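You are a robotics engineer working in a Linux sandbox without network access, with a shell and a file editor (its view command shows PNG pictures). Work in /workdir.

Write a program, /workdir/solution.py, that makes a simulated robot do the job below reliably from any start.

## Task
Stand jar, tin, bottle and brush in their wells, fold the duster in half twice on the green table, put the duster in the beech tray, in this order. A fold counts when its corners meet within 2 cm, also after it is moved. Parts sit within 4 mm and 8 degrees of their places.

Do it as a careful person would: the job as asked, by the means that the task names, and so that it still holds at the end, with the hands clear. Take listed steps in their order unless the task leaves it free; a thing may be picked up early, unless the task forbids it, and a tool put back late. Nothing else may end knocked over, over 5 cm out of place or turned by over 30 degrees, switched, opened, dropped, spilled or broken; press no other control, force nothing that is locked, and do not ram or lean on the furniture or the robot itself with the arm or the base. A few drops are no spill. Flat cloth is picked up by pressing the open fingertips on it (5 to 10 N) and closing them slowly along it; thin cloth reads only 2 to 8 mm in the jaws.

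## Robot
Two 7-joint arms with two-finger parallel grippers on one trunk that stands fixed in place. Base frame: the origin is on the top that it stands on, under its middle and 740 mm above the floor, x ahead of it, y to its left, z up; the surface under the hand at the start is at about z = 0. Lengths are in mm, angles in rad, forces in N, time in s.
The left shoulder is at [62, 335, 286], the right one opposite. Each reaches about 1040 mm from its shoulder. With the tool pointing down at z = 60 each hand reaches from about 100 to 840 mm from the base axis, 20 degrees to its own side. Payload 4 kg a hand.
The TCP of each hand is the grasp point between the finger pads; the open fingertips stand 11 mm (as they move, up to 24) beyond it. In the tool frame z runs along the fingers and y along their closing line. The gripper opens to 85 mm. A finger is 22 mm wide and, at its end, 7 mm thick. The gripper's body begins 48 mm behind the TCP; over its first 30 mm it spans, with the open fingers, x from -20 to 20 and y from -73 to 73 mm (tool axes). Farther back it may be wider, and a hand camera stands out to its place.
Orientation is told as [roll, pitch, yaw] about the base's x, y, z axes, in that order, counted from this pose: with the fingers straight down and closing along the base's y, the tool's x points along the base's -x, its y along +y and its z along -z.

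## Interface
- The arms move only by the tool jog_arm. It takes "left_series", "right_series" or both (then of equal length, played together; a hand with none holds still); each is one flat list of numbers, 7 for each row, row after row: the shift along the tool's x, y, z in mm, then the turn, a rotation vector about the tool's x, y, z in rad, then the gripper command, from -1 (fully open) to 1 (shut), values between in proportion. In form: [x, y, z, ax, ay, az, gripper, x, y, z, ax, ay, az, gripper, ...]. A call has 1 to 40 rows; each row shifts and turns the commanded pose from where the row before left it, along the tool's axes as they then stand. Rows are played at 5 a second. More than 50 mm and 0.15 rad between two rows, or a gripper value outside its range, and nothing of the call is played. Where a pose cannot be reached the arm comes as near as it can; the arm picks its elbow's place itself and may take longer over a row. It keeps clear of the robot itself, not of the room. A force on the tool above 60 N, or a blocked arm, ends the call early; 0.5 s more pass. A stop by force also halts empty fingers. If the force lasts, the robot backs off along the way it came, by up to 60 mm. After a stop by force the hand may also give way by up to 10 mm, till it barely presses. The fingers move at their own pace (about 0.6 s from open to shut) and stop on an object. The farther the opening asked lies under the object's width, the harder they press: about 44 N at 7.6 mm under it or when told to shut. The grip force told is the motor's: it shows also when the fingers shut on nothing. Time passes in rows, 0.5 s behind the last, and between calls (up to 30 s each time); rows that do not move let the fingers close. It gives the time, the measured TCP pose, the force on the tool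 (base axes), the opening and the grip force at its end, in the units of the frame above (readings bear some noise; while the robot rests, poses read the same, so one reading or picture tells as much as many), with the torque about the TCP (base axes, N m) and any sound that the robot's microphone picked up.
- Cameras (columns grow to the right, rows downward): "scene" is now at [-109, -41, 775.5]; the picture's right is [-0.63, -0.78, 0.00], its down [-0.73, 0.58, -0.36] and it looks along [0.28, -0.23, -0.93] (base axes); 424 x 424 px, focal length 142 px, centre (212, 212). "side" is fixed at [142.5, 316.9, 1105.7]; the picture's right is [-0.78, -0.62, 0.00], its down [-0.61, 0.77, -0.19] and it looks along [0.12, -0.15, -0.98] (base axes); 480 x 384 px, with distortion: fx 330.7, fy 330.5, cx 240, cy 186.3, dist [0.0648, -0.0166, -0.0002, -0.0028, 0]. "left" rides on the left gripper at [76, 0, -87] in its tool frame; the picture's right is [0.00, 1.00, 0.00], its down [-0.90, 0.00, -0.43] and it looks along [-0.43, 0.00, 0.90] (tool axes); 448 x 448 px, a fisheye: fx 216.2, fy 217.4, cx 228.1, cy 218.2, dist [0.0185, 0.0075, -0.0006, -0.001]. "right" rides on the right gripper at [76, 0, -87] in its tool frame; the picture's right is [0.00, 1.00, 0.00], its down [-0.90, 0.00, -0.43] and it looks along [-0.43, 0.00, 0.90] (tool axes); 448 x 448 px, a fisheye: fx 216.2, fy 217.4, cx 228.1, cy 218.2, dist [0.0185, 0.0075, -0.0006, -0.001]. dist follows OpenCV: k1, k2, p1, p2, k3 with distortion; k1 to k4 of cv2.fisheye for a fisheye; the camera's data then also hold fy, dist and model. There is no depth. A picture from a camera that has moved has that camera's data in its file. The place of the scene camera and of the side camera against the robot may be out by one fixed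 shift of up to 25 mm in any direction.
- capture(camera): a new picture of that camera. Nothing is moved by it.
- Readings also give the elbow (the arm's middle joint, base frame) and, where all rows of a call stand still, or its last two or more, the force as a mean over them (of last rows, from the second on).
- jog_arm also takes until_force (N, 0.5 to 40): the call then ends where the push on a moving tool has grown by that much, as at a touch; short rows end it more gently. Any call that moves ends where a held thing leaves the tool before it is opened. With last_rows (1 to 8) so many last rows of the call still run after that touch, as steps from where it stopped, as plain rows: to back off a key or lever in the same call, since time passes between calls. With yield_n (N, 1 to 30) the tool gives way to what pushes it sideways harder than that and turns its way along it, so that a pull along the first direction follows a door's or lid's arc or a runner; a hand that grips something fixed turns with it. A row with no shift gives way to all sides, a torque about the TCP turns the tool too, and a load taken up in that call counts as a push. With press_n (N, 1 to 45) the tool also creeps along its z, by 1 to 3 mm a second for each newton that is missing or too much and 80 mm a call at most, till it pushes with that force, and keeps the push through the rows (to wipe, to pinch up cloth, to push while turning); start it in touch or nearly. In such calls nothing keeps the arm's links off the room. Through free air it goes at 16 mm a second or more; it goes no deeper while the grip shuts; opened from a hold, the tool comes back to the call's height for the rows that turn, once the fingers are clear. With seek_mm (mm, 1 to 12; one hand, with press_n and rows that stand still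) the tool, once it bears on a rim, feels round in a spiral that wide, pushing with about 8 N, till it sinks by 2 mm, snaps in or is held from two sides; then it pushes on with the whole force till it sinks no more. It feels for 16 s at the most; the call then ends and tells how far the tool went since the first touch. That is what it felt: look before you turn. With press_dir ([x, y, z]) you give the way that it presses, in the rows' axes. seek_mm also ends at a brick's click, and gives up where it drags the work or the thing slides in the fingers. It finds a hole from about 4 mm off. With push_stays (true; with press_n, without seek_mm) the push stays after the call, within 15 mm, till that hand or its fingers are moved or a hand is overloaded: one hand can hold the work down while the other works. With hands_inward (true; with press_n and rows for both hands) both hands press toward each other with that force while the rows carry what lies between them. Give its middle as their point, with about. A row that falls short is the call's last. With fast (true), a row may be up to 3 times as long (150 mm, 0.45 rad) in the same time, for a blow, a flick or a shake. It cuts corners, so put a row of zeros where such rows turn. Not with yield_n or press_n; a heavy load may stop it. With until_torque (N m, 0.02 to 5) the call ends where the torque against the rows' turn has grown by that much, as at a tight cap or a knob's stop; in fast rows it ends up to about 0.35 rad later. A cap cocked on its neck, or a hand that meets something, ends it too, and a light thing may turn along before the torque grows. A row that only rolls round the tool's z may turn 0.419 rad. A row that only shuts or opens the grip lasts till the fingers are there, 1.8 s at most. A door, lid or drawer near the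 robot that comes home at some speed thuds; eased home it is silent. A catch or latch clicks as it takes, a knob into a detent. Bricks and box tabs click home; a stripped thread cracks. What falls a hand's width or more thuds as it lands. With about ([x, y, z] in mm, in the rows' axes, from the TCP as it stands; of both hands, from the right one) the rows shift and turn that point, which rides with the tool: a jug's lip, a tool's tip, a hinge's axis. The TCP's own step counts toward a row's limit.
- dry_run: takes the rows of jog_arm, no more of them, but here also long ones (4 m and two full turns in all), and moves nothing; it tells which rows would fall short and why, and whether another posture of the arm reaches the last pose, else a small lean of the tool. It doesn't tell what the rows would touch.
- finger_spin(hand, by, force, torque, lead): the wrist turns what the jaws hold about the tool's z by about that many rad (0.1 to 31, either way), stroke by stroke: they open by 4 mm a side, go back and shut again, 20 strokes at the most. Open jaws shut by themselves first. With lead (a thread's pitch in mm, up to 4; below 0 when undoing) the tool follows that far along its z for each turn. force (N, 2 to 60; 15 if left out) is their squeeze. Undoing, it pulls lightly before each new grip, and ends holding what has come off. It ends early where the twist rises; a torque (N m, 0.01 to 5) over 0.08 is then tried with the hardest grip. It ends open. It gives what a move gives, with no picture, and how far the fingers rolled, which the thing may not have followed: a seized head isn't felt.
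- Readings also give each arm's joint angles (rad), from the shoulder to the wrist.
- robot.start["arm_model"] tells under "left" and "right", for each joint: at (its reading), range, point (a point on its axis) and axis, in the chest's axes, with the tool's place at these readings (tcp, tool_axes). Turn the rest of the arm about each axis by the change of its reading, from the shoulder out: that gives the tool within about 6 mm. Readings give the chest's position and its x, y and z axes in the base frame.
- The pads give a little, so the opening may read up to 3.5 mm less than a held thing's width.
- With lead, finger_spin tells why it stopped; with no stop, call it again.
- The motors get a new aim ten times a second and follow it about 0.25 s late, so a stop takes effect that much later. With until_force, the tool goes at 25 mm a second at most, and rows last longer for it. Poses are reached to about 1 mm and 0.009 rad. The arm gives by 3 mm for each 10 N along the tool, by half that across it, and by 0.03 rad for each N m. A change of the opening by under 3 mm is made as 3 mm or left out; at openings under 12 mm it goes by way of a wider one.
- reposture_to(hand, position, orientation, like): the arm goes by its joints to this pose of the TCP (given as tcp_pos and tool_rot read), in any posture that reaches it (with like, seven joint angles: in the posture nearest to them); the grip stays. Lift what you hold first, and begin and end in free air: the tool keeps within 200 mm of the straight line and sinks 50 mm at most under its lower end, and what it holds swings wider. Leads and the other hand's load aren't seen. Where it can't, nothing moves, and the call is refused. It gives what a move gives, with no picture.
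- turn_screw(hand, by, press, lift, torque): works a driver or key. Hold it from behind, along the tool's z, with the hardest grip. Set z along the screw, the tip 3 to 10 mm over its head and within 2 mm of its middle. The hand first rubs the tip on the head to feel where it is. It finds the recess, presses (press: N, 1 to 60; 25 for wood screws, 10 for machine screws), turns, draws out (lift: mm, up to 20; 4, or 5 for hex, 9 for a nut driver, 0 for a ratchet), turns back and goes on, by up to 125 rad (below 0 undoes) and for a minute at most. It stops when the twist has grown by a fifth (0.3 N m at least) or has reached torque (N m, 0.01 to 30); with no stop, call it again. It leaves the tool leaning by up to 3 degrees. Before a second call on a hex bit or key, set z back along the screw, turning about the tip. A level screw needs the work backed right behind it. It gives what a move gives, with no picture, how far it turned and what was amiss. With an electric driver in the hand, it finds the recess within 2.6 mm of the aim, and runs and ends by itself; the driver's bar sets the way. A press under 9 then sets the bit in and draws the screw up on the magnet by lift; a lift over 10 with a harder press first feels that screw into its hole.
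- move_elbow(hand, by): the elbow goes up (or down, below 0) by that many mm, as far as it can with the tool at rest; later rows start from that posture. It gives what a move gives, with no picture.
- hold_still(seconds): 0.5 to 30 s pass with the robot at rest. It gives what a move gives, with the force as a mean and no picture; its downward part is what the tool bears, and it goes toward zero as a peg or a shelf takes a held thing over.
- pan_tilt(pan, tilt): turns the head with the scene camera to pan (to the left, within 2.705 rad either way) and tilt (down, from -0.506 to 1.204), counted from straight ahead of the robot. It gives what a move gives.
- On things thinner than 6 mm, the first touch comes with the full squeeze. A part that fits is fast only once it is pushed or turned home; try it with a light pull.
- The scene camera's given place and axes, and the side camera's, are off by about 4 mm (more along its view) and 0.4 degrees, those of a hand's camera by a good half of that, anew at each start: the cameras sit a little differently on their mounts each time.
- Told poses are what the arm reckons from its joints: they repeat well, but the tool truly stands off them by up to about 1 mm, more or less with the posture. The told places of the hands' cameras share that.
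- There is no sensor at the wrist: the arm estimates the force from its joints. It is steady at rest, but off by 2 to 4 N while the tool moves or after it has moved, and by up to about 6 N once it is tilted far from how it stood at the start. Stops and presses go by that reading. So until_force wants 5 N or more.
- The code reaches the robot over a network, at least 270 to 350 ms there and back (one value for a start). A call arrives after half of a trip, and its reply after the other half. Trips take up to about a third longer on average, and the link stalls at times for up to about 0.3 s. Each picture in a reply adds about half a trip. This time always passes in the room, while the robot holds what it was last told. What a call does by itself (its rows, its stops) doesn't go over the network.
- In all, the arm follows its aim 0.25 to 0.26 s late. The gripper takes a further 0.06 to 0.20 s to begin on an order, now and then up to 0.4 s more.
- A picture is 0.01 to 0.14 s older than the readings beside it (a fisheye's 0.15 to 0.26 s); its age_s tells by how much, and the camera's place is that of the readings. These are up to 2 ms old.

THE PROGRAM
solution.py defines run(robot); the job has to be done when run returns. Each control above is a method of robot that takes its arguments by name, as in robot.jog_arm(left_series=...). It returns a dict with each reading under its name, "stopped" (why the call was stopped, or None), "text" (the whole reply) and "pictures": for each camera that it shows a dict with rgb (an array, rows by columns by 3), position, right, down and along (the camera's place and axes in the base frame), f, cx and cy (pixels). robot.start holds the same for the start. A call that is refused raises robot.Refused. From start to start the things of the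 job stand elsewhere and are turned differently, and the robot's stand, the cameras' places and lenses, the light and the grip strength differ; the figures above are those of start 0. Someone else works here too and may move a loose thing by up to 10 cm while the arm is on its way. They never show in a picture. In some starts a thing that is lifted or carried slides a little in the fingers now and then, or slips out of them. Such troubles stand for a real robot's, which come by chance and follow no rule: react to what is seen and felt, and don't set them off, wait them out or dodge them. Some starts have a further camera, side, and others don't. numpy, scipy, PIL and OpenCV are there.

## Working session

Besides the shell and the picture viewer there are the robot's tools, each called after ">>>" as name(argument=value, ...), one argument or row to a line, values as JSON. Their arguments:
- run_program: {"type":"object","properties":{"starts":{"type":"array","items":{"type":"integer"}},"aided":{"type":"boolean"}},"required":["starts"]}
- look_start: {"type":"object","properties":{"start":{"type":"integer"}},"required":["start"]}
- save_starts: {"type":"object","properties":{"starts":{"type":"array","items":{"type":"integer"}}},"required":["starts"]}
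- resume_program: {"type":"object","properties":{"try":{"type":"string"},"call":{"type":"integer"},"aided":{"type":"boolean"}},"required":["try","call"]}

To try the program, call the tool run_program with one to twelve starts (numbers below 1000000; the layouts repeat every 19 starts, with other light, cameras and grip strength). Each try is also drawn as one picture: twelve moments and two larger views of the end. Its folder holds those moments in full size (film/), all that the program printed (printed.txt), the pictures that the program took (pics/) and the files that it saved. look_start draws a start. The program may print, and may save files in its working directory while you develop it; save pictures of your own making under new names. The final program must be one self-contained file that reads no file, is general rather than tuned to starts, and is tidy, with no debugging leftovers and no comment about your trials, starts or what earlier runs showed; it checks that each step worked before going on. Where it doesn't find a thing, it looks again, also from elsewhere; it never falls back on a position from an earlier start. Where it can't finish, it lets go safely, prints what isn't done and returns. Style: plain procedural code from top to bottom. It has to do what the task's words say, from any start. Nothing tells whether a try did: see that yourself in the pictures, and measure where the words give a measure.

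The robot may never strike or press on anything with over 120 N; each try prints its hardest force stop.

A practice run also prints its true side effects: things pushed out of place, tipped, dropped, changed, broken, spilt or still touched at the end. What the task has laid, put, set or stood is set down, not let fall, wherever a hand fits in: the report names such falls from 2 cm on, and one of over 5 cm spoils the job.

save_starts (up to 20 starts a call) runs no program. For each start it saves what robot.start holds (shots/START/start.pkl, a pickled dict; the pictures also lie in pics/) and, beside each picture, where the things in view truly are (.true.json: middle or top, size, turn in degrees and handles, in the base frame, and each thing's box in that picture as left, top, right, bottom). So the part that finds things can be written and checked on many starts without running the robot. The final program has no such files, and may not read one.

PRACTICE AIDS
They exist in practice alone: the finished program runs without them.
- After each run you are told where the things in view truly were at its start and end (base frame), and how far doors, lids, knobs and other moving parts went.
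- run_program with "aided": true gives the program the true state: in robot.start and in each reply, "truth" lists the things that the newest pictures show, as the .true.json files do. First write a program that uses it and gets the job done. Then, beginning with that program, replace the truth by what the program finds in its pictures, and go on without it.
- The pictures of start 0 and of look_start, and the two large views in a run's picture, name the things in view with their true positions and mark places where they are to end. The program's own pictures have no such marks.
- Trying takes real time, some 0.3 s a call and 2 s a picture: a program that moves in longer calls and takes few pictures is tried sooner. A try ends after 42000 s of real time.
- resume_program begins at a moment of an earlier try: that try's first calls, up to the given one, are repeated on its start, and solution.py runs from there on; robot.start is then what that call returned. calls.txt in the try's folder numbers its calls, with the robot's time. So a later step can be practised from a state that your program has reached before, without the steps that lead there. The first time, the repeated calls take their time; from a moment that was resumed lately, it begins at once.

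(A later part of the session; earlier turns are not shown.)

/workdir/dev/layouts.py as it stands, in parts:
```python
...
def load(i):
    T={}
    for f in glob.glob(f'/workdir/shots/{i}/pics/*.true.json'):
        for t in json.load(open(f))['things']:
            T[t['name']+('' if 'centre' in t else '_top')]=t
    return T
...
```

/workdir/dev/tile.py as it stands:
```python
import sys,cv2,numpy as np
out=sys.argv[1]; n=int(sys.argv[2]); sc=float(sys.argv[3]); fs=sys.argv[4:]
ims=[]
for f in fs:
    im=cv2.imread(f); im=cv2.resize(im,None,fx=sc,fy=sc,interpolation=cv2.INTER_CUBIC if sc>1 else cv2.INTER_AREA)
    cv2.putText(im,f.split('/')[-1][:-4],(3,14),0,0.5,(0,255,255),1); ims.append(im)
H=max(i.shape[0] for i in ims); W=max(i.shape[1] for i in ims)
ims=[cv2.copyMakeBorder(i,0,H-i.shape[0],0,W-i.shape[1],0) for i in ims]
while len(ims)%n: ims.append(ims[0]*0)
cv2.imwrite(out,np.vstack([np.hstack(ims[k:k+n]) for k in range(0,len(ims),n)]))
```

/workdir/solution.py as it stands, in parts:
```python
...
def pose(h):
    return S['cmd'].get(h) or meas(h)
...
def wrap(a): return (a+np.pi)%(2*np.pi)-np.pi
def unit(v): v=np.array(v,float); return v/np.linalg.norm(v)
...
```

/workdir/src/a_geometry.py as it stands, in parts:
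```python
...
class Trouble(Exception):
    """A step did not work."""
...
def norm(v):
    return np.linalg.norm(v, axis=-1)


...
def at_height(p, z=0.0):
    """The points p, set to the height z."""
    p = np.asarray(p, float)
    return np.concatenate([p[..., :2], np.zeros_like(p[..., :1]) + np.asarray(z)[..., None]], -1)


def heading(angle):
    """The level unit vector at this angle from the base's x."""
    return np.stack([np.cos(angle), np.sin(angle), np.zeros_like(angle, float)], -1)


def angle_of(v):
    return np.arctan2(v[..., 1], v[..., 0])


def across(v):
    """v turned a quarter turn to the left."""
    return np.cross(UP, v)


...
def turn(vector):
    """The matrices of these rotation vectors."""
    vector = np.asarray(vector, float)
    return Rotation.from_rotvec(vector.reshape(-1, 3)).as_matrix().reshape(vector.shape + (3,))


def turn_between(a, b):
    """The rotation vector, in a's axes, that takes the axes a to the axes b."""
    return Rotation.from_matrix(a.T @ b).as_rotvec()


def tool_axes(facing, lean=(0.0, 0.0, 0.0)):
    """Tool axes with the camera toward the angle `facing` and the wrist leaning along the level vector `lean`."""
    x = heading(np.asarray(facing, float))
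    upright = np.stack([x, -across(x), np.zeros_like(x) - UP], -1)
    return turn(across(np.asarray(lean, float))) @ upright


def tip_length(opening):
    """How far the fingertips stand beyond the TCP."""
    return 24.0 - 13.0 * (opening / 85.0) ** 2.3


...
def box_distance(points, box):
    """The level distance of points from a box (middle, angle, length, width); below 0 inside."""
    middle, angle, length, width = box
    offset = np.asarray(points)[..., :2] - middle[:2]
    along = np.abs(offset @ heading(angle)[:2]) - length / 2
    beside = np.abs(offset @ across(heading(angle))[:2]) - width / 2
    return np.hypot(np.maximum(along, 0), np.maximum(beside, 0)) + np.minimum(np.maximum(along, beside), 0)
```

>>> run_program(
  starts=[6],
  aided=true,
)

```text
start 6: the program ran to its end; ended at 65 s after 29 calls; force stops 0; side effects: none; picture: runs/022_start6/film.png
truly, at the start (base frame, mm): oak holder middle [306.0, 8.0, 14.0], turned -84.0 degrees; beeswax jar middle [452.0, 95.0, 27.0], turned -3.0 degrees; polish tin middle [463.0, -228.0, 19.0], turned -10.0 degrees; oil bottle middle [521.0, -117.0, 50.0], turned -102.0 degrees; stubby brush middle [481.0, -17.0, 53.0], turned 133.0 degrees; duster middle [209.0, 551.0, 21.0], its own corners [[153.0, 575.0, 1.0], [214.0, 639.0, 5.0], [295.0, 611.0, 2.0], [244.0, 396.0, 11.0]], 27% lying open; green table top [215.0, 10.0, 0.0], turned 90.0 degrees; beech tray top [439.0, 595.0, 4.0], turned 90.0 degrees; polish board middle [481.0, -70.0, 4.0], turned 84.0 degrees; beech tray middle [439.0, 595.0, 13.0], turned 90.0 degrees
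truly, at the end (base frame, mm): oak holder middle [306.0, 8.0, 14.0], turned -84.0 degrees; beeswax jar middle [452.0, 95.0, 27.0], turned -3.0 degrees; polish tin middle [463.0, -228.0, 19.0], turned -10.0 degrees; oil bottle middle [521.0, -117.0, 50.0], turned -102.0 degrees; stubby brush middle [481.0, -17.0, 53.0], turned 133.0 degrees; duster middle [209.0, 551.0, 21.0], its own corners [[153.0, 575.0, 1.0], [214.0, 639.0, 5.0], [295.0, 611.0, 2.0], [244.0, 396.0, 11.0]], 27% lying open; green table top [215.0, 10.0, 0.0], turned 90.0 degrees; beech tray top [439.0, 595.0, 4.0], turned 90.0 degrees; polish board middle [481.0, -70.0, 4.0], turned 84.0 degrees; beech tray middle [439.0, 595.0, 13.0], turned 90.0 degrees
ize': [30.0, 30.0, 84.0], 'yaw': -102.0, 'tilt': 0, 'foot_top_z': [8.0, 92.0]}, {'name': 'stubby brush', 'centre': [481.0, -17.0, 53.0], 'size': [24.0, 24.0, 90.0], 'yaw': 133.0, 'tilt': 0, 'foot_top_z': [8.0, 98.0]}, {'name': 'duster', 'centre': [209.0, 551.0, 21.0], 'corners': [[244.0, 396.0, 11.0], [295.0, 611.0, 2.0], [175.0, 651.0, 14.0], [220.0, 414.0, 14.0]], 'top_z': 70.0, 'own_corners': [[153.0, 575.0, 1.0], [214.0, 639.0, 5.0], [295.0, 611.0, 2.0], [244.0, 396.0, 11.0]], 'lies_open': 0.27}, {'name': 'green table', 'top': [215.0, 10.0, 0.0], 'size': [1400.0, 800.0], 'yaw': 90.0}, {'name': 'beech tray', 'top': [439.0, 595.0, 4.0], 'size': [195.0, 195.0], 'yaw': 90.0}, {'name': 'polish board', 'centre': [481.0, -70.0, 4.0], 'size': [210.0, 100.0, 8.0], 'yaw': 84.0, 'tilt': 0, 'foot_top_z': [0.0, 8.0]}, {'name': 'beech tray', 'centre': [439.0, 595.0, 13.0], 'size': [205.0, 205.0, 26.0], 'yaw': 90.0, 'tilt': 0, 'foot_top_z': [0.0, 26.0]}], 'pictures': {}}
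2 2 every row is in reach
{'stopped': None, 'every row is in reach': '', 'truth': [{'name': 'oak holder', 'centre': [306.0, 8.0, 14.0], 'size': [205.0, 68.0, 28.0], 'yaw': -84.0, 'tilt': 0, 'foot_top_z': [0.0, 28.0]}, {'name': 'beeswax jar', 'centre': [452.0, 95.0, 27.0], 'size': [46.0, 46.0, 54.0], 'yaw': -3.0, 'tilt': 0, 'foot_top_z': [0.0, 54.0]}, {'name': 'polish tin', 'centre': [463.0, -228.0, 19.0], 'size': [38.0, 38.0, 69.0], 'yaw': -10.0, 'tilt': 90, 'foot_top_z': [-6.0, 44.0]}, {'name': 'oil bottle', 'centre': [521.0, -117.0, 50.0], 'size': [30.0, 30.0, 84.0], 'yaw': -102.0, 'tilt': 0, 'foot_top_z': [8.0, 92.0]}, {'name': 'stubby brush', 'centre': [481.0, -17.0, 53.0], 'size': [24.0, 24.0, 90.0], 'yaw': 133.0, 'tilt': 0, 'foot_top_z': [8.0, 98.0]}, {'name': 'duster', 'centre': [209.0, 551.0, 21.0], 'corners': [[244.0, 396.0, 11.0], [295.0, 611.0, 2.0], [175.0, 651.0, 14.0], [220.0, 414.0, 14.0]], 'top_z': 70.0, 'own_corners': [[153.0, 575.0, 1.0], [214.0, 639.0, 5.0], [295.0, 611.0, 2.0], [244.0, 396.0, 11.0]], 'lies_open': 0.27}, {'name': 'green table', 'top': [215.0, 10.0, 0.0], 'size': [1400.0, 800.0], 'yaw': 90.0}, {'name': 'beech tray', 'top': [439.0, 595.0, 4.0], 'size': [195.0, 195.0], 'yaw': 90.0}, {'name': 'polish board', 'centre': [481.0, -70.0, 4.0], 'size': [210.0, 100.0, 8.0], 'yaw': 84.0, 'tilt': 0, 'foot_top_z': [0.0, 8.0]}, {'name': 'beech tray', 'centre': [439.0, 595.0, 13.0], 'size': [205.0, 205.0, 26.0], 'yaw': 90.0, 'tilt': 0, 'foot_top_z': [0.0, 26.0]}], 'pictures': {}}
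```

```bash
cd /workdir; d=$(ls -d runs/* | tail -n 1); cat $d/printed.txt | cut -c1-700; python3 dev/tile.py out/t.png 2 1.8 $(ls $d/pics/*right.png | tail -n 4)
```

```text
    right [449.7 -18.4 381. ] [449.7, -18.4, 381.0] [-0.004, -1.122, 1.574] F [4.0, 0.5, 2.9] open 85.1 ff 0.0 [0.079, 0.307, -0.003, 1.841, -1.225, 1.267, -1.063]
    left [450. 150. 250.] [449.9, 149.5, 249.9] [0.002, 0.005, -3.138] F [1.0, -0.5, 0.6] open 85.1 ff 0.1 [0.417, 0.337, -0.019, 1.637, 0.007, 1.161, -0.44]
    left [450. 150. 250.] [449.9, 149.4, 249.9] [0.002, 0.005, -3.138] F [1.0, -0.5, 0.6] open 40.3 ff 0.1 [0.417, 0.337, -0.019, 1.637, 0.007, 1.161, -0.44]
    left [450. 150. 250.] [450.0, 149.4, 249.8] [-0.002, -0.002, 1.573] F [-0.4, -0.3, -0.3] open 40.3 ff 0.1 [0.187, 0.365, -0.34, 1.625, 0.133, 1.175, 1.011]
    left [450. 150. 250.] [450.0, 149.4, 249.9] [-0.002, -0.002, 1.573] F [-0.6, -0.3, -0.2] open 85.1 ff 0.0 [0.187, 0.365, -0.34, 1.625, 0.133, 1.175, 1.011]
-1 1 every row is in reach
{'stopped': None, 'every row is in reach': '', 'truth': [{'name': 'oak holder', 'centre': [306.0, 8.0, 14.0], 'size': [205.0, 68.0, 28.0], 'yaw': -84.0, 'tilt': 0, 'foot_top_z': [0.0, 28.0]}, {'name': 'beeswax jar', 'centre': [452.0, 95.0, 27.0], 'size': [46.0, 46.0, 54.0], 'yaw': -3.0, 'tilt': 0, 'foot_top_z': [0.0, 54.0]}, {'name': 'polish tin', 'centre': [463.0, -228.0, 19.0], 'size': [38.0, 38.0, 69.0], 'yaw': -10.0, 'tilt': 90, 'foot_top_z': [-6.0, 44.0]}, {'name': 'oil bottle', 'centre': [521.0, -117.0, 50.0], 'size': [30.0, 30.0, 84.0], 'yaw': -102.0, 'tilt': 0, 'foot_top_z': [8.0, 92.0]}, {'name': 'stubby brush', 'centre': [481.0, -17.0, 53.0], 'size': [24.0, 24.0, 90.0], 'yaw': 133.
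-1 -1 every row is in reach
{'stopped': None, 'every row is in reach': '', 'truth': [{'name': 'oak holder', 'centre': [306.0, 8.0, 14.0], 'size': [205.0, 68.0, 28.0], 'yaw': -84.0, 'tilt': 0, 'foot_top_z': [0.0, 28.0]}, {'name': 'beeswax jar', 'centre': [452.0, 95.0, 27.0], 'size': [46.0, 46.0, 54.0], 'yaw': -3.0, 'tilt': 0, 'foot_top_z': [0.0, 54.0]}, {'name': 'polish tin', 'centre': [463.0, -228.0, 19.0], 'size': [38.0, 38.0, 69.0], 'yaw': -10.0, 'tilt': 90, 'foot_top_z': [-6.0, 44.0]}, {'name': 'oil bottle', 'centre': [521.0, -117.0, 50.0], 'size': [30.0, 30.0, 84.0], 'yaw': -102.0, 'tilt': 0, 'foot_top_z': [8.0, 92.0]}, {'name': 'stubby brush', 'centre': [481.0, -17.0, 53.0], 'size': [24.0, 24.0, 90.0], 'yaw': 133.
1 -1 every row is in reach
{'stopped': None, 'every row is in reach': '', 'truth': [{'name': 'oak holder', 'centre': [306.0, 8.0, 14.0], 'size': [205.0, 68.0, 28.0], 'yaw': -84.0, 'tilt': 0, 'foot_top_z': [0.0, 28.0]}, {'name': 'beeswax jar', 'centre': [452.0, 95.0, 27.0], 'size': [46.0, 46.0, 54.0], 'yaw': -3.0, 'tilt': 0, 'foot_top_z': [0.0, 54.0]}, {'name': 'polish tin', 'centre': [463.0, -228.0, 19.0], 'size': [38.0, 38.0, 69.0], 'yaw': -10.0, 'tilt': 90, 'foot_top_z': [-6.0, 44.0]}, {'name': 'oil bottle', 'centre': [521.0, -117.0, 50.0], 'size': [30.0, 30.0, 84.0], 'yaw': -102.0, 'tilt': 0, 'foot_top_z': [8.0, 92.0]}, {'name': 'stubby brush', 'centre': [481.0, -17.0, 53.0], 'size': [24.0, 24.0, 90.0], 'yaw': 133.
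2 2 every row is in reach
{'stopped': None, 'every row is in reach': '', 'truth': [{'name': 'oak holder', 'centre': [306.0, 8.0, 14.0], 'size': [205.0, 68.0, 28.0], 'yaw': -84.0, 'tilt': 0, 'foot_top_z': [0.0, 28.0]}, {'name': 'beeswax jar', 'centre': [452.0, 95.0, 27.0], 'size': [46.0, 46.0, 54.0], 'yaw': -3.0, 'tilt': 0, 'foot_top_z': [0.0, 54.0]}, {'name': 'polish tin', 'centre': [463.0, -228.0, 19.0], 'size': [38.0, 38.0, 69.0], 'yaw': -10.0, 'tilt': 90, 'foot_top_z': [-6.0, 44.0]}, {'name': 'oil bottle', 'centre': [521.0, -117.0, 50.0], 'size': [30.0, 30.0, 84.0], 'yaw': -102.0, 'tilt': 0, 'foot_top_z': [8.0, 92.0]}, {'name': 'stubby brush', 'centre': [481.0, -17.0, 53.0], 'size': [24.0, 24.0, 90.0], 'yaw': 133.
```

View /workdir/out/t.png

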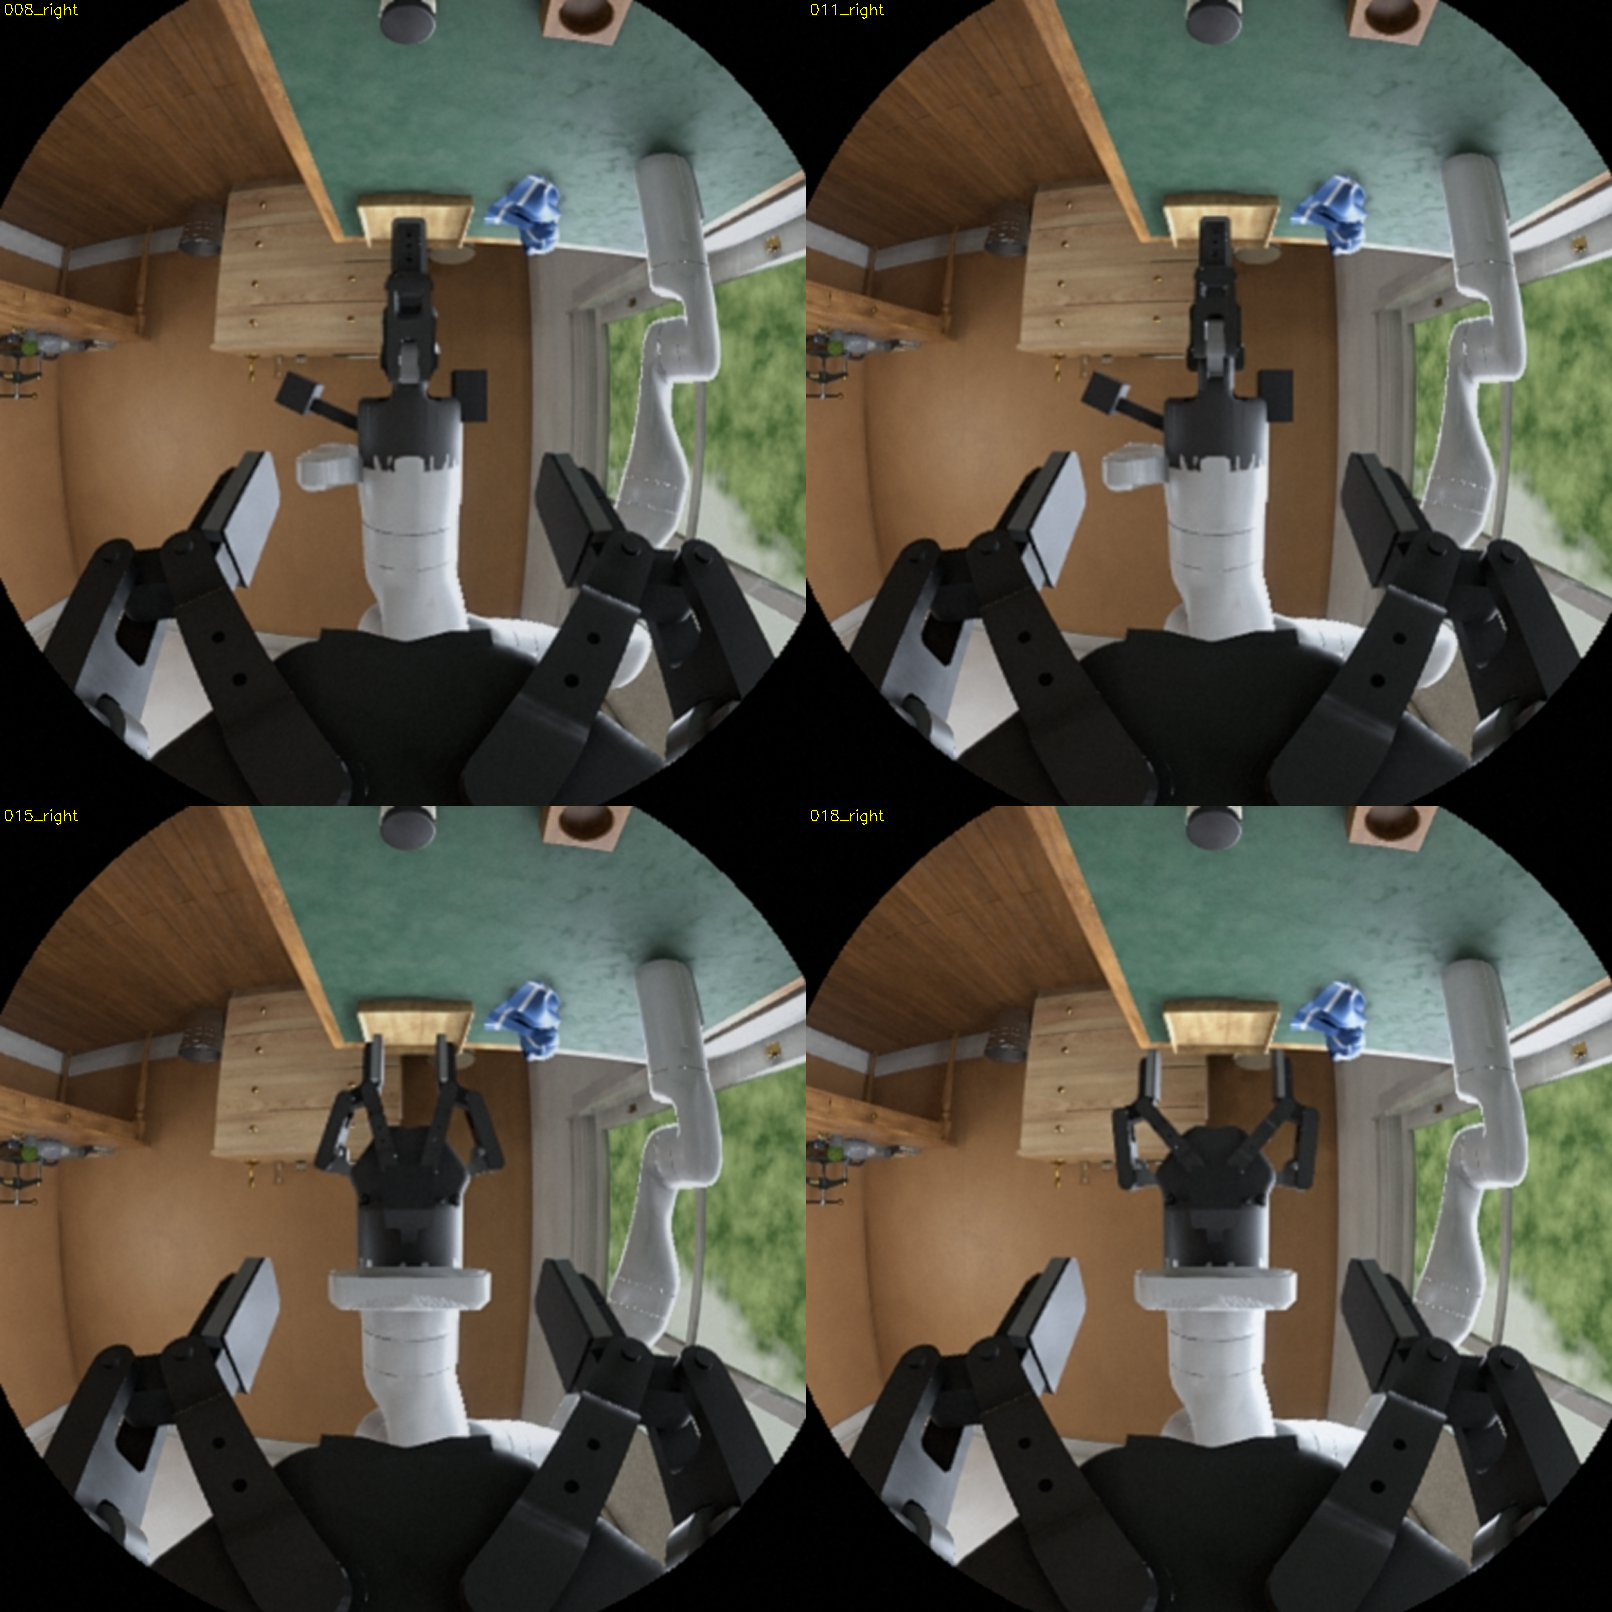

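```bash
cd /workdir && cat > src/b_model.py <<'EOF'


# ---------------------------------------------------------------- the arms' shape and reach

def elbow_and_wrist(hand, pose):
    """Where elbow and wrist stand at this pose when the elbow is up."""
    position, axes = pose
    wrist = position - HAND * axes[..., 2]
    span = np.clip(norm(wrist - SHOULDER[hand]), 150.0, UPPER_ARM + FOREARM - 0.1)[..., None]
    toward = unit(wrist - SHOULDER[hand])
    along = (UPPER_ARM ** 2 - FOREARM ** 2 + span ** 2) / (2 * span)
    upward = unit(UP - toward * toward[..., 2:])
    return SHOULDER[hand] + toward * along + upward * np.sqrt(np.maximum(UPPER_ARM ** 2 - along ** 2, 0)), wrist


def joint_angles(hand, pose):
    """The seven joint angles at this pose when the elbow is up."""
    elbow, wrist = elbow_and_wrist(hand, pose)
    bearing = angle_of(wrist - SHOULDER[hand])
    outward = heading(bearing)
    upper, fore = elbow - SHOULDER[hand], unit(wrist - elbow)
    lift = np.arctan2(np.sum(upper * outward, -1), upper[..., 2])
    slope = np.arctan2(np.sum(fore * outward, -1), fore[..., 2]) % (2 * np.pi)
    frame = np.stack([np.cross(across(outward), fore), across(outward), fore], -2)
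    local = frame @ (pose[1] * [-1, -1, 1])
    bend = np.arccos(np.clip(local[..., 2, 2], -1, 1))
    twist = np.arctan2(local[..., 1, 2], local[..., 0, 2])
    roll = np.arctan2(local[..., 2, 1], -local[..., 2, 0])
    back = np.abs(twist) > np.pi / 2
    twist, bend, roll = wrap(twist + np.pi * back), np.where(back, -bend, bend), wrap(roll + np.pi * back)
    side = SIDE[hand]
    return np.stack([-side * bearing, lift, 0 * lift, slope - lift, side * twist, bend, side * roll], -1)


def strain(hand, pose):
    """0 for a pose that the arm holds with ease, 1 and more for one that it should not try."""
    position, axes = pose
    elbow, wrist = elbow_and_wrist(hand, pose)
    span = norm(wrist - SHOULDER[hand])
    bearing = angle_of(wrist - SHOULDER[hand])
    bend = np.arccos(np.clip(np.sum(unit(wrist - elbow) * axes[..., 2], -1), -1, 1))
    spin = np.abs(wrap(facing_of(axes) - bearing))
    limits = [(span - 670) / 52, (310 - span) / 52, (bend - 1.65) / 0.3, (spin - 2.2) / 0.55,
              (np.abs(bearing) - 2.0) / 0.5, (200 - norm((wrist - SHOULDER[hand])[..., :2])) / 70,
              (160 - norm((position - SHOULDER[hand])[..., :2])) / 45]
    return np.maximum(np.max(limits, axis=0), 0) ** 2


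def lean_of(axes):
    """The level vector along which the wrist leans, as long as the lean's angle."""
    back = -axes[..., 2]
    return unit(at_height(back)) * np.arccos(np.clip(back[..., 2:], -1, 1))


def facing_of(axes):
    """The angle toward which the camera would stand if the tool did not lean."""
    back, x = -axes[..., 2], axes[..., 0]
    return angle_of(x - back * x[..., 2:] / (1 + back[..., 2:]))


def arm_balls(hand, pose):
    """Balls that cover the arm at this pose: their middles and radii."""
    position, axes = pose
    elbow, wrist = elbow_and_wrist(hand, pose)
    shoulder = SHOULDER[hand] + 0 * wrist
    links = [shoulder - UP * z for z in (240, 160, 80)]
    links += [shoulder + (elbow - shoulder) * s for s in np.linspace(0, 1, 6)]
    links += [elbow + (wrist - elbow) * s for s in (0.25, 0.5, 0.75, 1)]
    parts = np.array([[0, 0, -245, 46], [0, 0, -180, 42], [0, 0, -120, 40], [80, 0, -101, 22], [62, 25, -155, 26],
                      [62, -25, -155, 26], [-40, 0, -101, 24], [0, 44, -62, 28], [0, -44, -62, 28], [0, 0, 0, 24]], float)
    middles = np.concatenate([np.stack(links, -2), in_base(pose, parts[:, :3])], -2)
    return middles, np.concatenate([np.full(len(links), 50.0), parts[:, 3]])


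def in_base(pose, points):
    """Points of the tool's frame in the base frame."""
    return pose[0][..., None, :] + points @ np.swapaxes(pose[1], -1, -2)


def arm_gap(hand, pose, other_pose):
    """The least gap between this arm and the other one."""
    mine, my_radii = arm_balls(hand, pose)
    theirs, their_radii = arm_balls(OTHER[hand], other_pose)
    squares = np.sum(mine ** 2, -1)[..., :, None] + np.sum(theirs ** 2, -1)[..., None, :]
    apart = np.sqrt(np.maximum(squares - 2 * mine @ np.swapaxes(theirs, -1, -2), 0))
    return np.min(apart - my_radii[:, None] - their_radii, axis=(-1, -2))


def room_gap(hand, pose):
    """The least gap between the arm and the mast, its own foot, or the room beyond the table's back and ends."""
    middles, radii = arm_balls(hand, pose)
    middle, angle, length, width = scene["table"]
    front = -across(heading(angle))
    gaps = [norm((middles - MAST)[..., :2]) - 45 - radii,
            (middles - middle) @ front + width / 2 + 30 - radii,
            length / 2 + 150 - np.abs((middles - middle) @ heading(angle)) - radii]
    own = norm((middles[..., 13:, :] - SHOULDER[hand])[..., :2]) - 50 - radii[13:]
    return np.minimum(np.min(gaps, axis=(0, -1)), np.min(own, -1))


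def hand_hull(opening):
    """Points all over the outside of the hand, in the tool's frame; the fingertips come first."""
    half, tip = opening / 2, tip_length(opening)
    outline = [(half, tip, 11), (half + 7, tip, 11), (half + 8, tip - 18, 11), (half + 13, tip - 35, 14),
               (half + 30, tip - 45, 17), (half / 2 + 52, -52, 17), (72, -78, 17), (half, tip - 35, 17),
               (20, -48, 20), (0, -48, 20), (38, -105, 20)]
    points = [(x * a, y * b, z) for y, z, x in outline for a in (-1, 1) for b in (-1, 1)]
    parts = [(65, 12, -84), (98, 12, -96), (88, 12, -120), (55, 16, -82), (-56, 18, -82), (-56, 18, -121),
             (82, 46, -138), (82, 46, -172), (40, 46, -138)]
    points += [(x, y * b, z) for x, y, z in parts for b in (-1, 0, 1)]
    points += [(46 * math.cos(a), 46 * math.sin(a), z) for a in np.arange(8) * np.pi / 4 for z in (-150, -200, -250)]
    return np.array(points, float)


def things_gap(points, leave_out=()):
    """The least gap between these points and the things on the table."""
    gap = np.full(points.shape[:-1], 300.0)
    for name, (box, height) in scene["solids"].items():
        if name not in leave_out:
            level, above = box_distance(points, box), points[..., 2] - height
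            outside = np.hypot(np.maximum(level, 0), np.maximum(above, 0))
            gap = np.minimum(gap, outside + np.minimum(np.maximum(level, above), 0))
    return gap.min(-1)


def tight(gap, least, ample):
    """0 for an ample gap, 1 and more for one that is too small."""
    return np.maximum((ample - gap) / (ample - least), 0) ** 2


def pose_cost(hand, pose):
    """How hard a pose is for one arm while the other is parked; from 1 on it should not be tried."""
    return (strain(hand, pose) + tight(room_gap(hand, pose), 15, 60)
            + tight(arm_gap(hand, pose, scene["park"][OTHER[hand]]), 25, 80))
EOF
cat > src/c_motion.py <<'EOF'


# ---------------------------------------------------------------- motion

def note(reply):
    """Keep the readings of a reply."""
    arm["readings"] = reply
    for hand in HANDS:
        axes = Rotation.from_euler("xyz", reply[hand + "_tool_rot"]).as_matrix() @ TOOL_DOWN
        arm[hand, "pose"] = np.array(reply[hand + "_tcp_pos"], float), axes
    return reply


def pose_of(hand):
    return arm[hand, "pose"]


def aim_of(hand):
    """The pose from which the next row counts: it differs from the true one while the hand presses."""
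    return arm.get((hand, "aim"), pose_of(hand))


def opening_of(hand):
    return arm["readings"][hand + "_opening"]


def shifted(pose, shift):
    return pose[0] + shift, pose[1]


def rows_along(paths, openings, step):
    """Cut the hands' paths into rows of equal number."""
    rows = {hand: [] for hand in paths}
    now = {hand: aim_of(hand) + (arm[hand, "opening"],) for hand in paths}
    for index in range(len(next(iter(paths.values())))):
        goal = {hand: tuple(paths[hand][index]) + (openings[hand][index],) for hand in paths}
        turns = {hand: turn_between(now[hand][1], goal[hand][1]) for hand in paths}
        count = max(max(1, math.ceil(norm(goal[hand][0] - now[hand][0]) / step), math.ceil(norm(turns[hand]) / 0.14))
                    for hand in paths)
        for hand in paths:
            for part in range(count):
                axes = now[hand][1] @ turn(turns[hand] * part / count)
                opening = now[hand][2] + (goal[hand][2] - now[hand][2]) * (part + 1) / count
                rows[hand].append([*((goal[hand][0] - now[hand][0]) / count @ axes), *(turns[hand] / count),
                                   np.clip(1 - opening / 42.5, -1, 1)])
        now = goal
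    return rows


def jog(paths, openings=None, step=45.0, pressing=False, **options):
    """Take the hands through their lists of poses together. Tells whether they got to the end."""
    if openings is None:
        openings = {hand: [arm[hand, "opening"]] * len(paths[hand]) for hand in paths}
    rows = rows_along(paths, openings, step)
    arrived = True
    for first in range(0, len(next(iter(rows.values()))), 40):
        series = {hand + "_series": [float(v) for row in rows[hand][first:first + 40] for v in row] for hand in rows}
        reply = note(arm["robot"].jog_arm(**series, **options))
        for hand in rows:
            arm[hand, "opening"] = 42.5 * (1 - series[hand + "_series"][-1])
            arm.pop((hand, "aim"), None)
        if reply["stopped"] or "out of reach" in reply["text"]:
            arrived = False
            break
    if arrived and pressing:
        for hand in paths:
            arm[hand, "aim"] = tuple(paths[hand][-1])
    return arrived


def move(hand, *poses, opening=None, **options):
    """Take one hand through these poses in straight lines."""
    opening = arm[hand, "opening"] if opening is None else opening
    arm[hand, "opening"] = opening
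    return jog({hand: poses}, **options)


def set_opening(hand, opening, rows=1):
    """Open or shut a hand where it stands."""
    return move(hand, *[aim_of(hand)] * rows, opening=opening)


def to_polar(hand, pose):
    """A pose as seen from the arm's foot: bearing, radius, height, lean outward and sideways, spin."""
    offset = at_height(pose[0] - SHOULDER[hand])
    bearing, lean = angle_of(offset), lean_of(pose[1])
    return np.array([bearing, norm(offset), pose[0][2], lean @ heading(bearing), lean @ across(heading(bearing)),
                     wrap(facing_of(pose[1]) - bearing)])


def from_polar(hand, polar):
    bearing, radius, height, outward, sideways, spin = np.moveaxis(np.asarray(polar, float), -1, 0)
    way = heading(bearing)
    lean = way * outward[..., None] + across(way) * sideways[..., None]
    return at_height(SHOULDER[hand] + way * radius[..., None], height), tool_axes(bearing + spin, lean)


def polar_ends(hand, goal):
    """The present pose and the goal in polar terms, with the spins counted as the wrist joint counts them."""
    start, end = to_polar(hand, aim_of(hand)), to_polar(hand, goal)
    present = -SIDE[hand] * arm["readings"][hand + "_joint angles"][6]
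    start[5] = present + wrap(start[5] - present)
    wrist_bearing = angle_of(elbow_and_wrist(hand, goal)[1] - SHOULDER[hand])
    wanted = wrap(facing_of(goal[1]) - wrist_bearing)
    end[5] = wanted + wrap(end[5] - wanted)
    return start, end


def polar_path(hand, stations):
    """Poses along curves round the arm's foot through these polar stations."""
    polars = []
    for a, b in zip(stations, stations[1:]):
        positions, axes = from_polar(hand, np.linspace(a, b, 11))
        length = max(norm(np.diff(positions, axis=0)).max() / 44,
                     max(norm(turn_between(p, q)) for p, q in zip(axes, axes[1:])) / 0.135)
        polars += list(np.linspace(a, b, 1 + max(1, math.ceil(10 * length)))[1:])
    return from_polar(hand, np.array(polars))


def travel(hand, goal, opening=None, floor=150.0, step=45.0):
    """Swing a hand to a pose by a way that keeps clear of everything, no lower than `floor` in between."""
    start, end = polar_ends(hand, goal)
    far = norm((goal[0] - aim_of(hand)[0])[:2]) > 25 or abs(end[5] - start[5]) > 0.3
    stations = [start, end]
    if far:
        stations[1:1] = [np.r_[s[:2], floor, s[3:]] for s in (start, end) if s[2] < floor - 10]
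    ways = [stations]
    first, last = stations[int(far and start[2] < floor - 10)], stations[-1 - int(far and end[2] < floor - 10)]
    for radius in (300, 400, 520):
        for rise in (0, 120):
            height = (first[2] + last[2]) / 2 + rise
            between = [np.r_[first[0] + (last[0] - first[0]) * s, radius, height, first[3:] + (last[3:] - first[3:]) * s]
                       for s in (0.2, 0.8)]
            ways.append([start] + [first][:int(first is not start)] + between + [last] + [end][:int(last is not end)])
    paths = [polar_path(hand, way) for way in ways]
    costs = [np.max(strain(hand, path) + tight(room_gap(hand, path), 15, 60)
                    + tight(arm_gap(hand, path, pose_of(OTHER[hand])), 25, 80)) for path in paths]
    path = paths[0] if costs[0] < 0.6 else paths[int(np.argmin(costs + 0.2 * (np.arange(len(costs)) > 0)))]
    if not move(hand, *zip(*path), opening=opening, step=step):
        if arm["readings"]["stopped"]:
            raise Trouble(f"the {hand} hand was stopped on its way: {arm['readings']['stopped']}")
        reposture(hand, goal)


def reposture(hand, goal):
    """Go to a pose in free air by the joints, ending with the elbow up."""
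    angles = Rotation.from_matrix(goal[1] @ TOOL_DOWN).as_euler("xyz")
    try:
        note(arm["robot"].reposture_to(hand=hand, position=goal[0].tolist(), orientation=angles.tolist(),
                                       like=joint_angles(hand, goal).tolist()))
    except arm["robot"].Refused as refusal:
        raise Trouble(f"the {hand} hand cannot get there: {refusal}") from refusal
    arm.pop((hand, "aim"), None)


def choose_parks():
    """Give each arm a high pose on its own side that is out of the other's way."""
    scene["park"] = {}
    for hand in HANDS:
        bearings = SIDE[hand] * np.arange(1.6, -0.1, -0.1)
        poses = from_polar(hand, [[bearing, 300, 330, 0, 0, 0] for bearing in bearings])
        gaps = room_gap(hand, poses)
        best = int(np.argmax(gaps >= min(100, gaps.max())))
        scene["park"][hand] = poses[0][best], poses[1][best]


def park(hand):
    if norm(pose_of(hand)[0] - scene["park"][hand][0]) > 20:
        travel(hand, scene["park"][hand])
    elbow = elbow_and_wrist(hand, pose_of(hand))[0]
    if norm(elbow - arm["readings"][hand + "_elbow"]) > 60:
        reposture(hand, scene["park"][hand])


def go(hand, goal, **options):
    """Travel to a pose with the other arm parked."""
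    park(OTHER[hand])
    travel(hand, goal, **options)
EOF
cat > src/d_vision.py <<'EOF'


# ---------------------------------------------------------------- cameras

def project(view, points):
    """The pixels (column, row) of points of the base frame."""
    x, y, z = np.moveaxis((np.asarray(points, float) - view["position"]) @ view["axes"], -1, 0)
    if view.get("model") == "fisheye":
        radius = np.hypot(x, y) + 1e-9
        angle = np.arctan2(radius, z)
        scale = angle * np.polyval([*view["dist"][::-1], 1], np.minimum(angle, 1.5) ** 2) / radius
    else:
        scale = 1 / np.maximum(z, 1e-3)
    return np.stack([view["f"] * x * scale + view["cx"], view.get("fy", view["f"]) * y * scale + view["cy"]], -1)


def sample(image, pixels):
    """The image's values at these pixels; 0 outside it."""
    flat = np.clip(pixels, -9, 9999).reshape(-1, 2).astype(np.float32)
    padded = np.zeros((-(-len(flat) // 1024) * 1024, 2), np.float32)
    padded[:len(flat)] = flat
    values = cv2.remap(image, padded.reshape(-1, 1024, 2), None, cv2.INTER_LINEAR)
    return values.reshape(len(padded), *image.shape[2:])[:len(flat)].reshape(pixels.shape[:-1] + image.shape[2:])


def make_view(picture, camera):
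    """A picture with its camera's data, and a mask of the part that the robot does not hide."""
    view = dict(picture, camera=camera, position=np.array(picture["position"], float),
                axes=Rotation.from_matrix(np.stack([picture[k] for k in ("right", "down", "along")], 1)).as_matrix(),
                rgb=np.asarray(picture["rgb"])[..., :3].astype(np.float32))
    rows, columns = view["rgb"].shape[:2]
    free = np.zeros((rows, columns), np.uint8)
    free[2:-2, 2:-2] = 1
    if camera in HANDS:
        row, column = np.mgrid[:rows, :columns]
        free[np.hypot(row - view["cy"], column - view["cx"]) > 1.1 * view["f"]] = 0
        free[row > view["cy"] + 0.07 * view["f"] + 0.6 * np.maximum(np.abs(column - view["cx"]) - 0.55 * view["f"], 0)] = 0
    for hand in HANDS:
        middles, radii = arm_balls(hand, pose_of(hand))
        for middle, radius in list(zip(middles, radii))[:9 if hand == camera else None]:
            way = middle - view["position"]
            if way @ view["axes"][:, 2] > 1.5 * radius:
                side = unit(np.cross(way, [0.3, 0.5, 0.8]))
                ring = np.arange(12)[:, None] * np.pi / 6
                rim = middle + 1.15 * radius * (np.cos(ring) * side + np.sin(ring) * np.cross(unit(way), side))
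                cv2.fillConvexPoly(free, np.clip(project(view, rim), -3000, 3000).astype(np.int32), 0)
    view["free"] = free.astype(np.float32)
    return view


def capture(camera):
    return make_view(arm["robot"].capture(camera=camera)["pictures"][camera], camera)


def look_poses(target, distance, spins, slants):
    """Tool poses that put the camera at this distance from the target, slanting by these level vectors."""
    axes = tool_axes(spins, slants)
    return target - axes[..., 2] * distance - axes @ CAMERA_AT, axes
EOF
cat > dev/build.sh <<'EOF'
cd /workdir; cat src/[a-y]_*.py $1 > solution.py
EOF
cat > dev/lib.py <<'EOF'
import glob,pickle,sys,json,os,time
sys.path.insert(0,'/workdir/dev')
for _f in sorted(glob.glob('/workdir/src/[a-y]_*.py')): exec(compile(open(_f).read(),_f,'exec'))
from layouts import load
def start_views(i):
    s=pickle.load(open(f'/workdir/shots/{i}/start.pkl','rb')); note(s)
    return {c:make_view(p,c) for c,p in s['pictures'].items()}
def bgr(im): return np.clip(im,0,255).astype(np.uint8)[...,::-1].copy()
def sheet(ims,n,out='/workdir/out/t.png',scale=1):
    H=max(i.shape[0] for i in ims); W=max(i.shape[1] for i in ims)
    ims=[cv2.copyMakeBorder(i,0,H-i.shape[0],0,W-i.shape[1],0) for i in ims]
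    while len(ims)%n: ims.append(ims[0]*0)
    im=np.vstack([np.hstack(ims[k:k+n]) for k in range(0,len(ims),n)])
    cv2.imwrite(out,cv2.resize(im,None,fx=scale,fy=scale,interpolation=cv2.INTER_AREA if scale<1 else cv2.INTER_CUBIC))
EOF
cat > /tmp/t.py <<'EOF'
exec(open('/workdir/dev/lib.py').read())
ims=[]
for i in (0,1,4,9,13,16):
    V=start_views(i)
    print(arm['readings']['right_joint angles'],joint_angles('right',pose_of('right')).round(2),arm['readings']['left_joint angles'],joint_angles('left',pose_of('left')).round(2), to_polar('left',pose_of('left')).round(2))
    p=from_polar('left',to_polar('left',pose_of('left'))); assert np.allclose(p[1],pose_of('left')[1],atol=1e-6)
    for c in('scene','right'):
        v=V[c]; ims.append(bgr(v['rgb']*(0.4+0.6*v['free'][...,None])))
sheet(ims,4)
R=tool_axes(1.,[.3,-.4,0]); print(facing_of(R),lean_of(R),np.linalg.det(R))
EOF
python3 /tmp/t.py
```

```text
[0.845, 0.398, 0.005, 1.293, -0.002, 1.45, 2.302] [ 0.85  0.4   0.    1.29 -0.    1.45  2.3 ] [0.466, 0.457, 1.004, 1.674, -0.405, 1.237, -2.515] [-0.21  0.34  0.    1.65  0.    1.15 -2.93] [2.1000e-01 4.2732e+02 2.4620e+02 0.0000e+00 0.0000e+00 2.9300e+00]
[-0.18, 0.295, -0.796, 1.463, 0.211, 1.473, 2.525] [ 0.41  0.21  0.    1.48 -0.    1.45  2.73] [0.003, 0.393, -0.653, 1.614, 0.251, 1.22, 2.435] [0.47 0.32 0.   1.63 0.   1.19 2.67] [ -0.47 423.56 259.7    0.     0.    -2.67]
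[0.838, 0.452, -0.019, 1.468, 0.009, 1.222, 2.283] [ 0.85  0.45  0.    1.47 -0.    1.22  2.29] [-0.464, 0.401, 0.311, 1.438, -0.122, 1.321, -2.36] [-0.67  0.4   0.    1.43  0.    1.31 -2.47] [  0.67 467.08 284.3    0.    -0.     2.47]
[0.747, 0.34, -0.017, 1.576, 0.005, 1.225, 2.375] [ 0.76  0.34  0.    1.58 -0.    1.22  2.38] [-0.079, 0.524, 0.592, 1.433, -0.295, 1.274, -2.449] [-0.44  0.49  0.    1.42  0.    1.24 -2.7 ] [ 4.4000e-01  4.9386e+02  2.4570e+02 -0.0000e+00 -0.0000e+00  2.7000e+00]
[0.794, 0.426, -0.049, 1.503, 0.021, 1.215, 2.297] [ 0.83  0.42  0.    1.5  -0.    1.21  2.31] [-0.15, 0.117, 0.412, 1.663, -0.047, 1.372, -2.573] [-0.51  0.12  0.    1.65  0.    1.37 -2.64] [  0.51 358.4  331.     0.     0.     2.64]
[0.66, 0.288, -0.119, 1.428, 0.035, 1.429, 2.365] [0.75 0.28 0.   1.43 0.   1.43 2.39] [0.374, 0.155, 0.756, 1.578, -0.106, 1.45, -2.752] [-0.26  0.14  0.    1.56  0.    1.44 -2.89] [ 2.600e-01  3.711e+02  3.528e+02 -0.000e+00 -0.000e+00  2.890e+00]
0.9999999999999999 [ 0.3 -0.4  0. ] 0.9999999999999998
```

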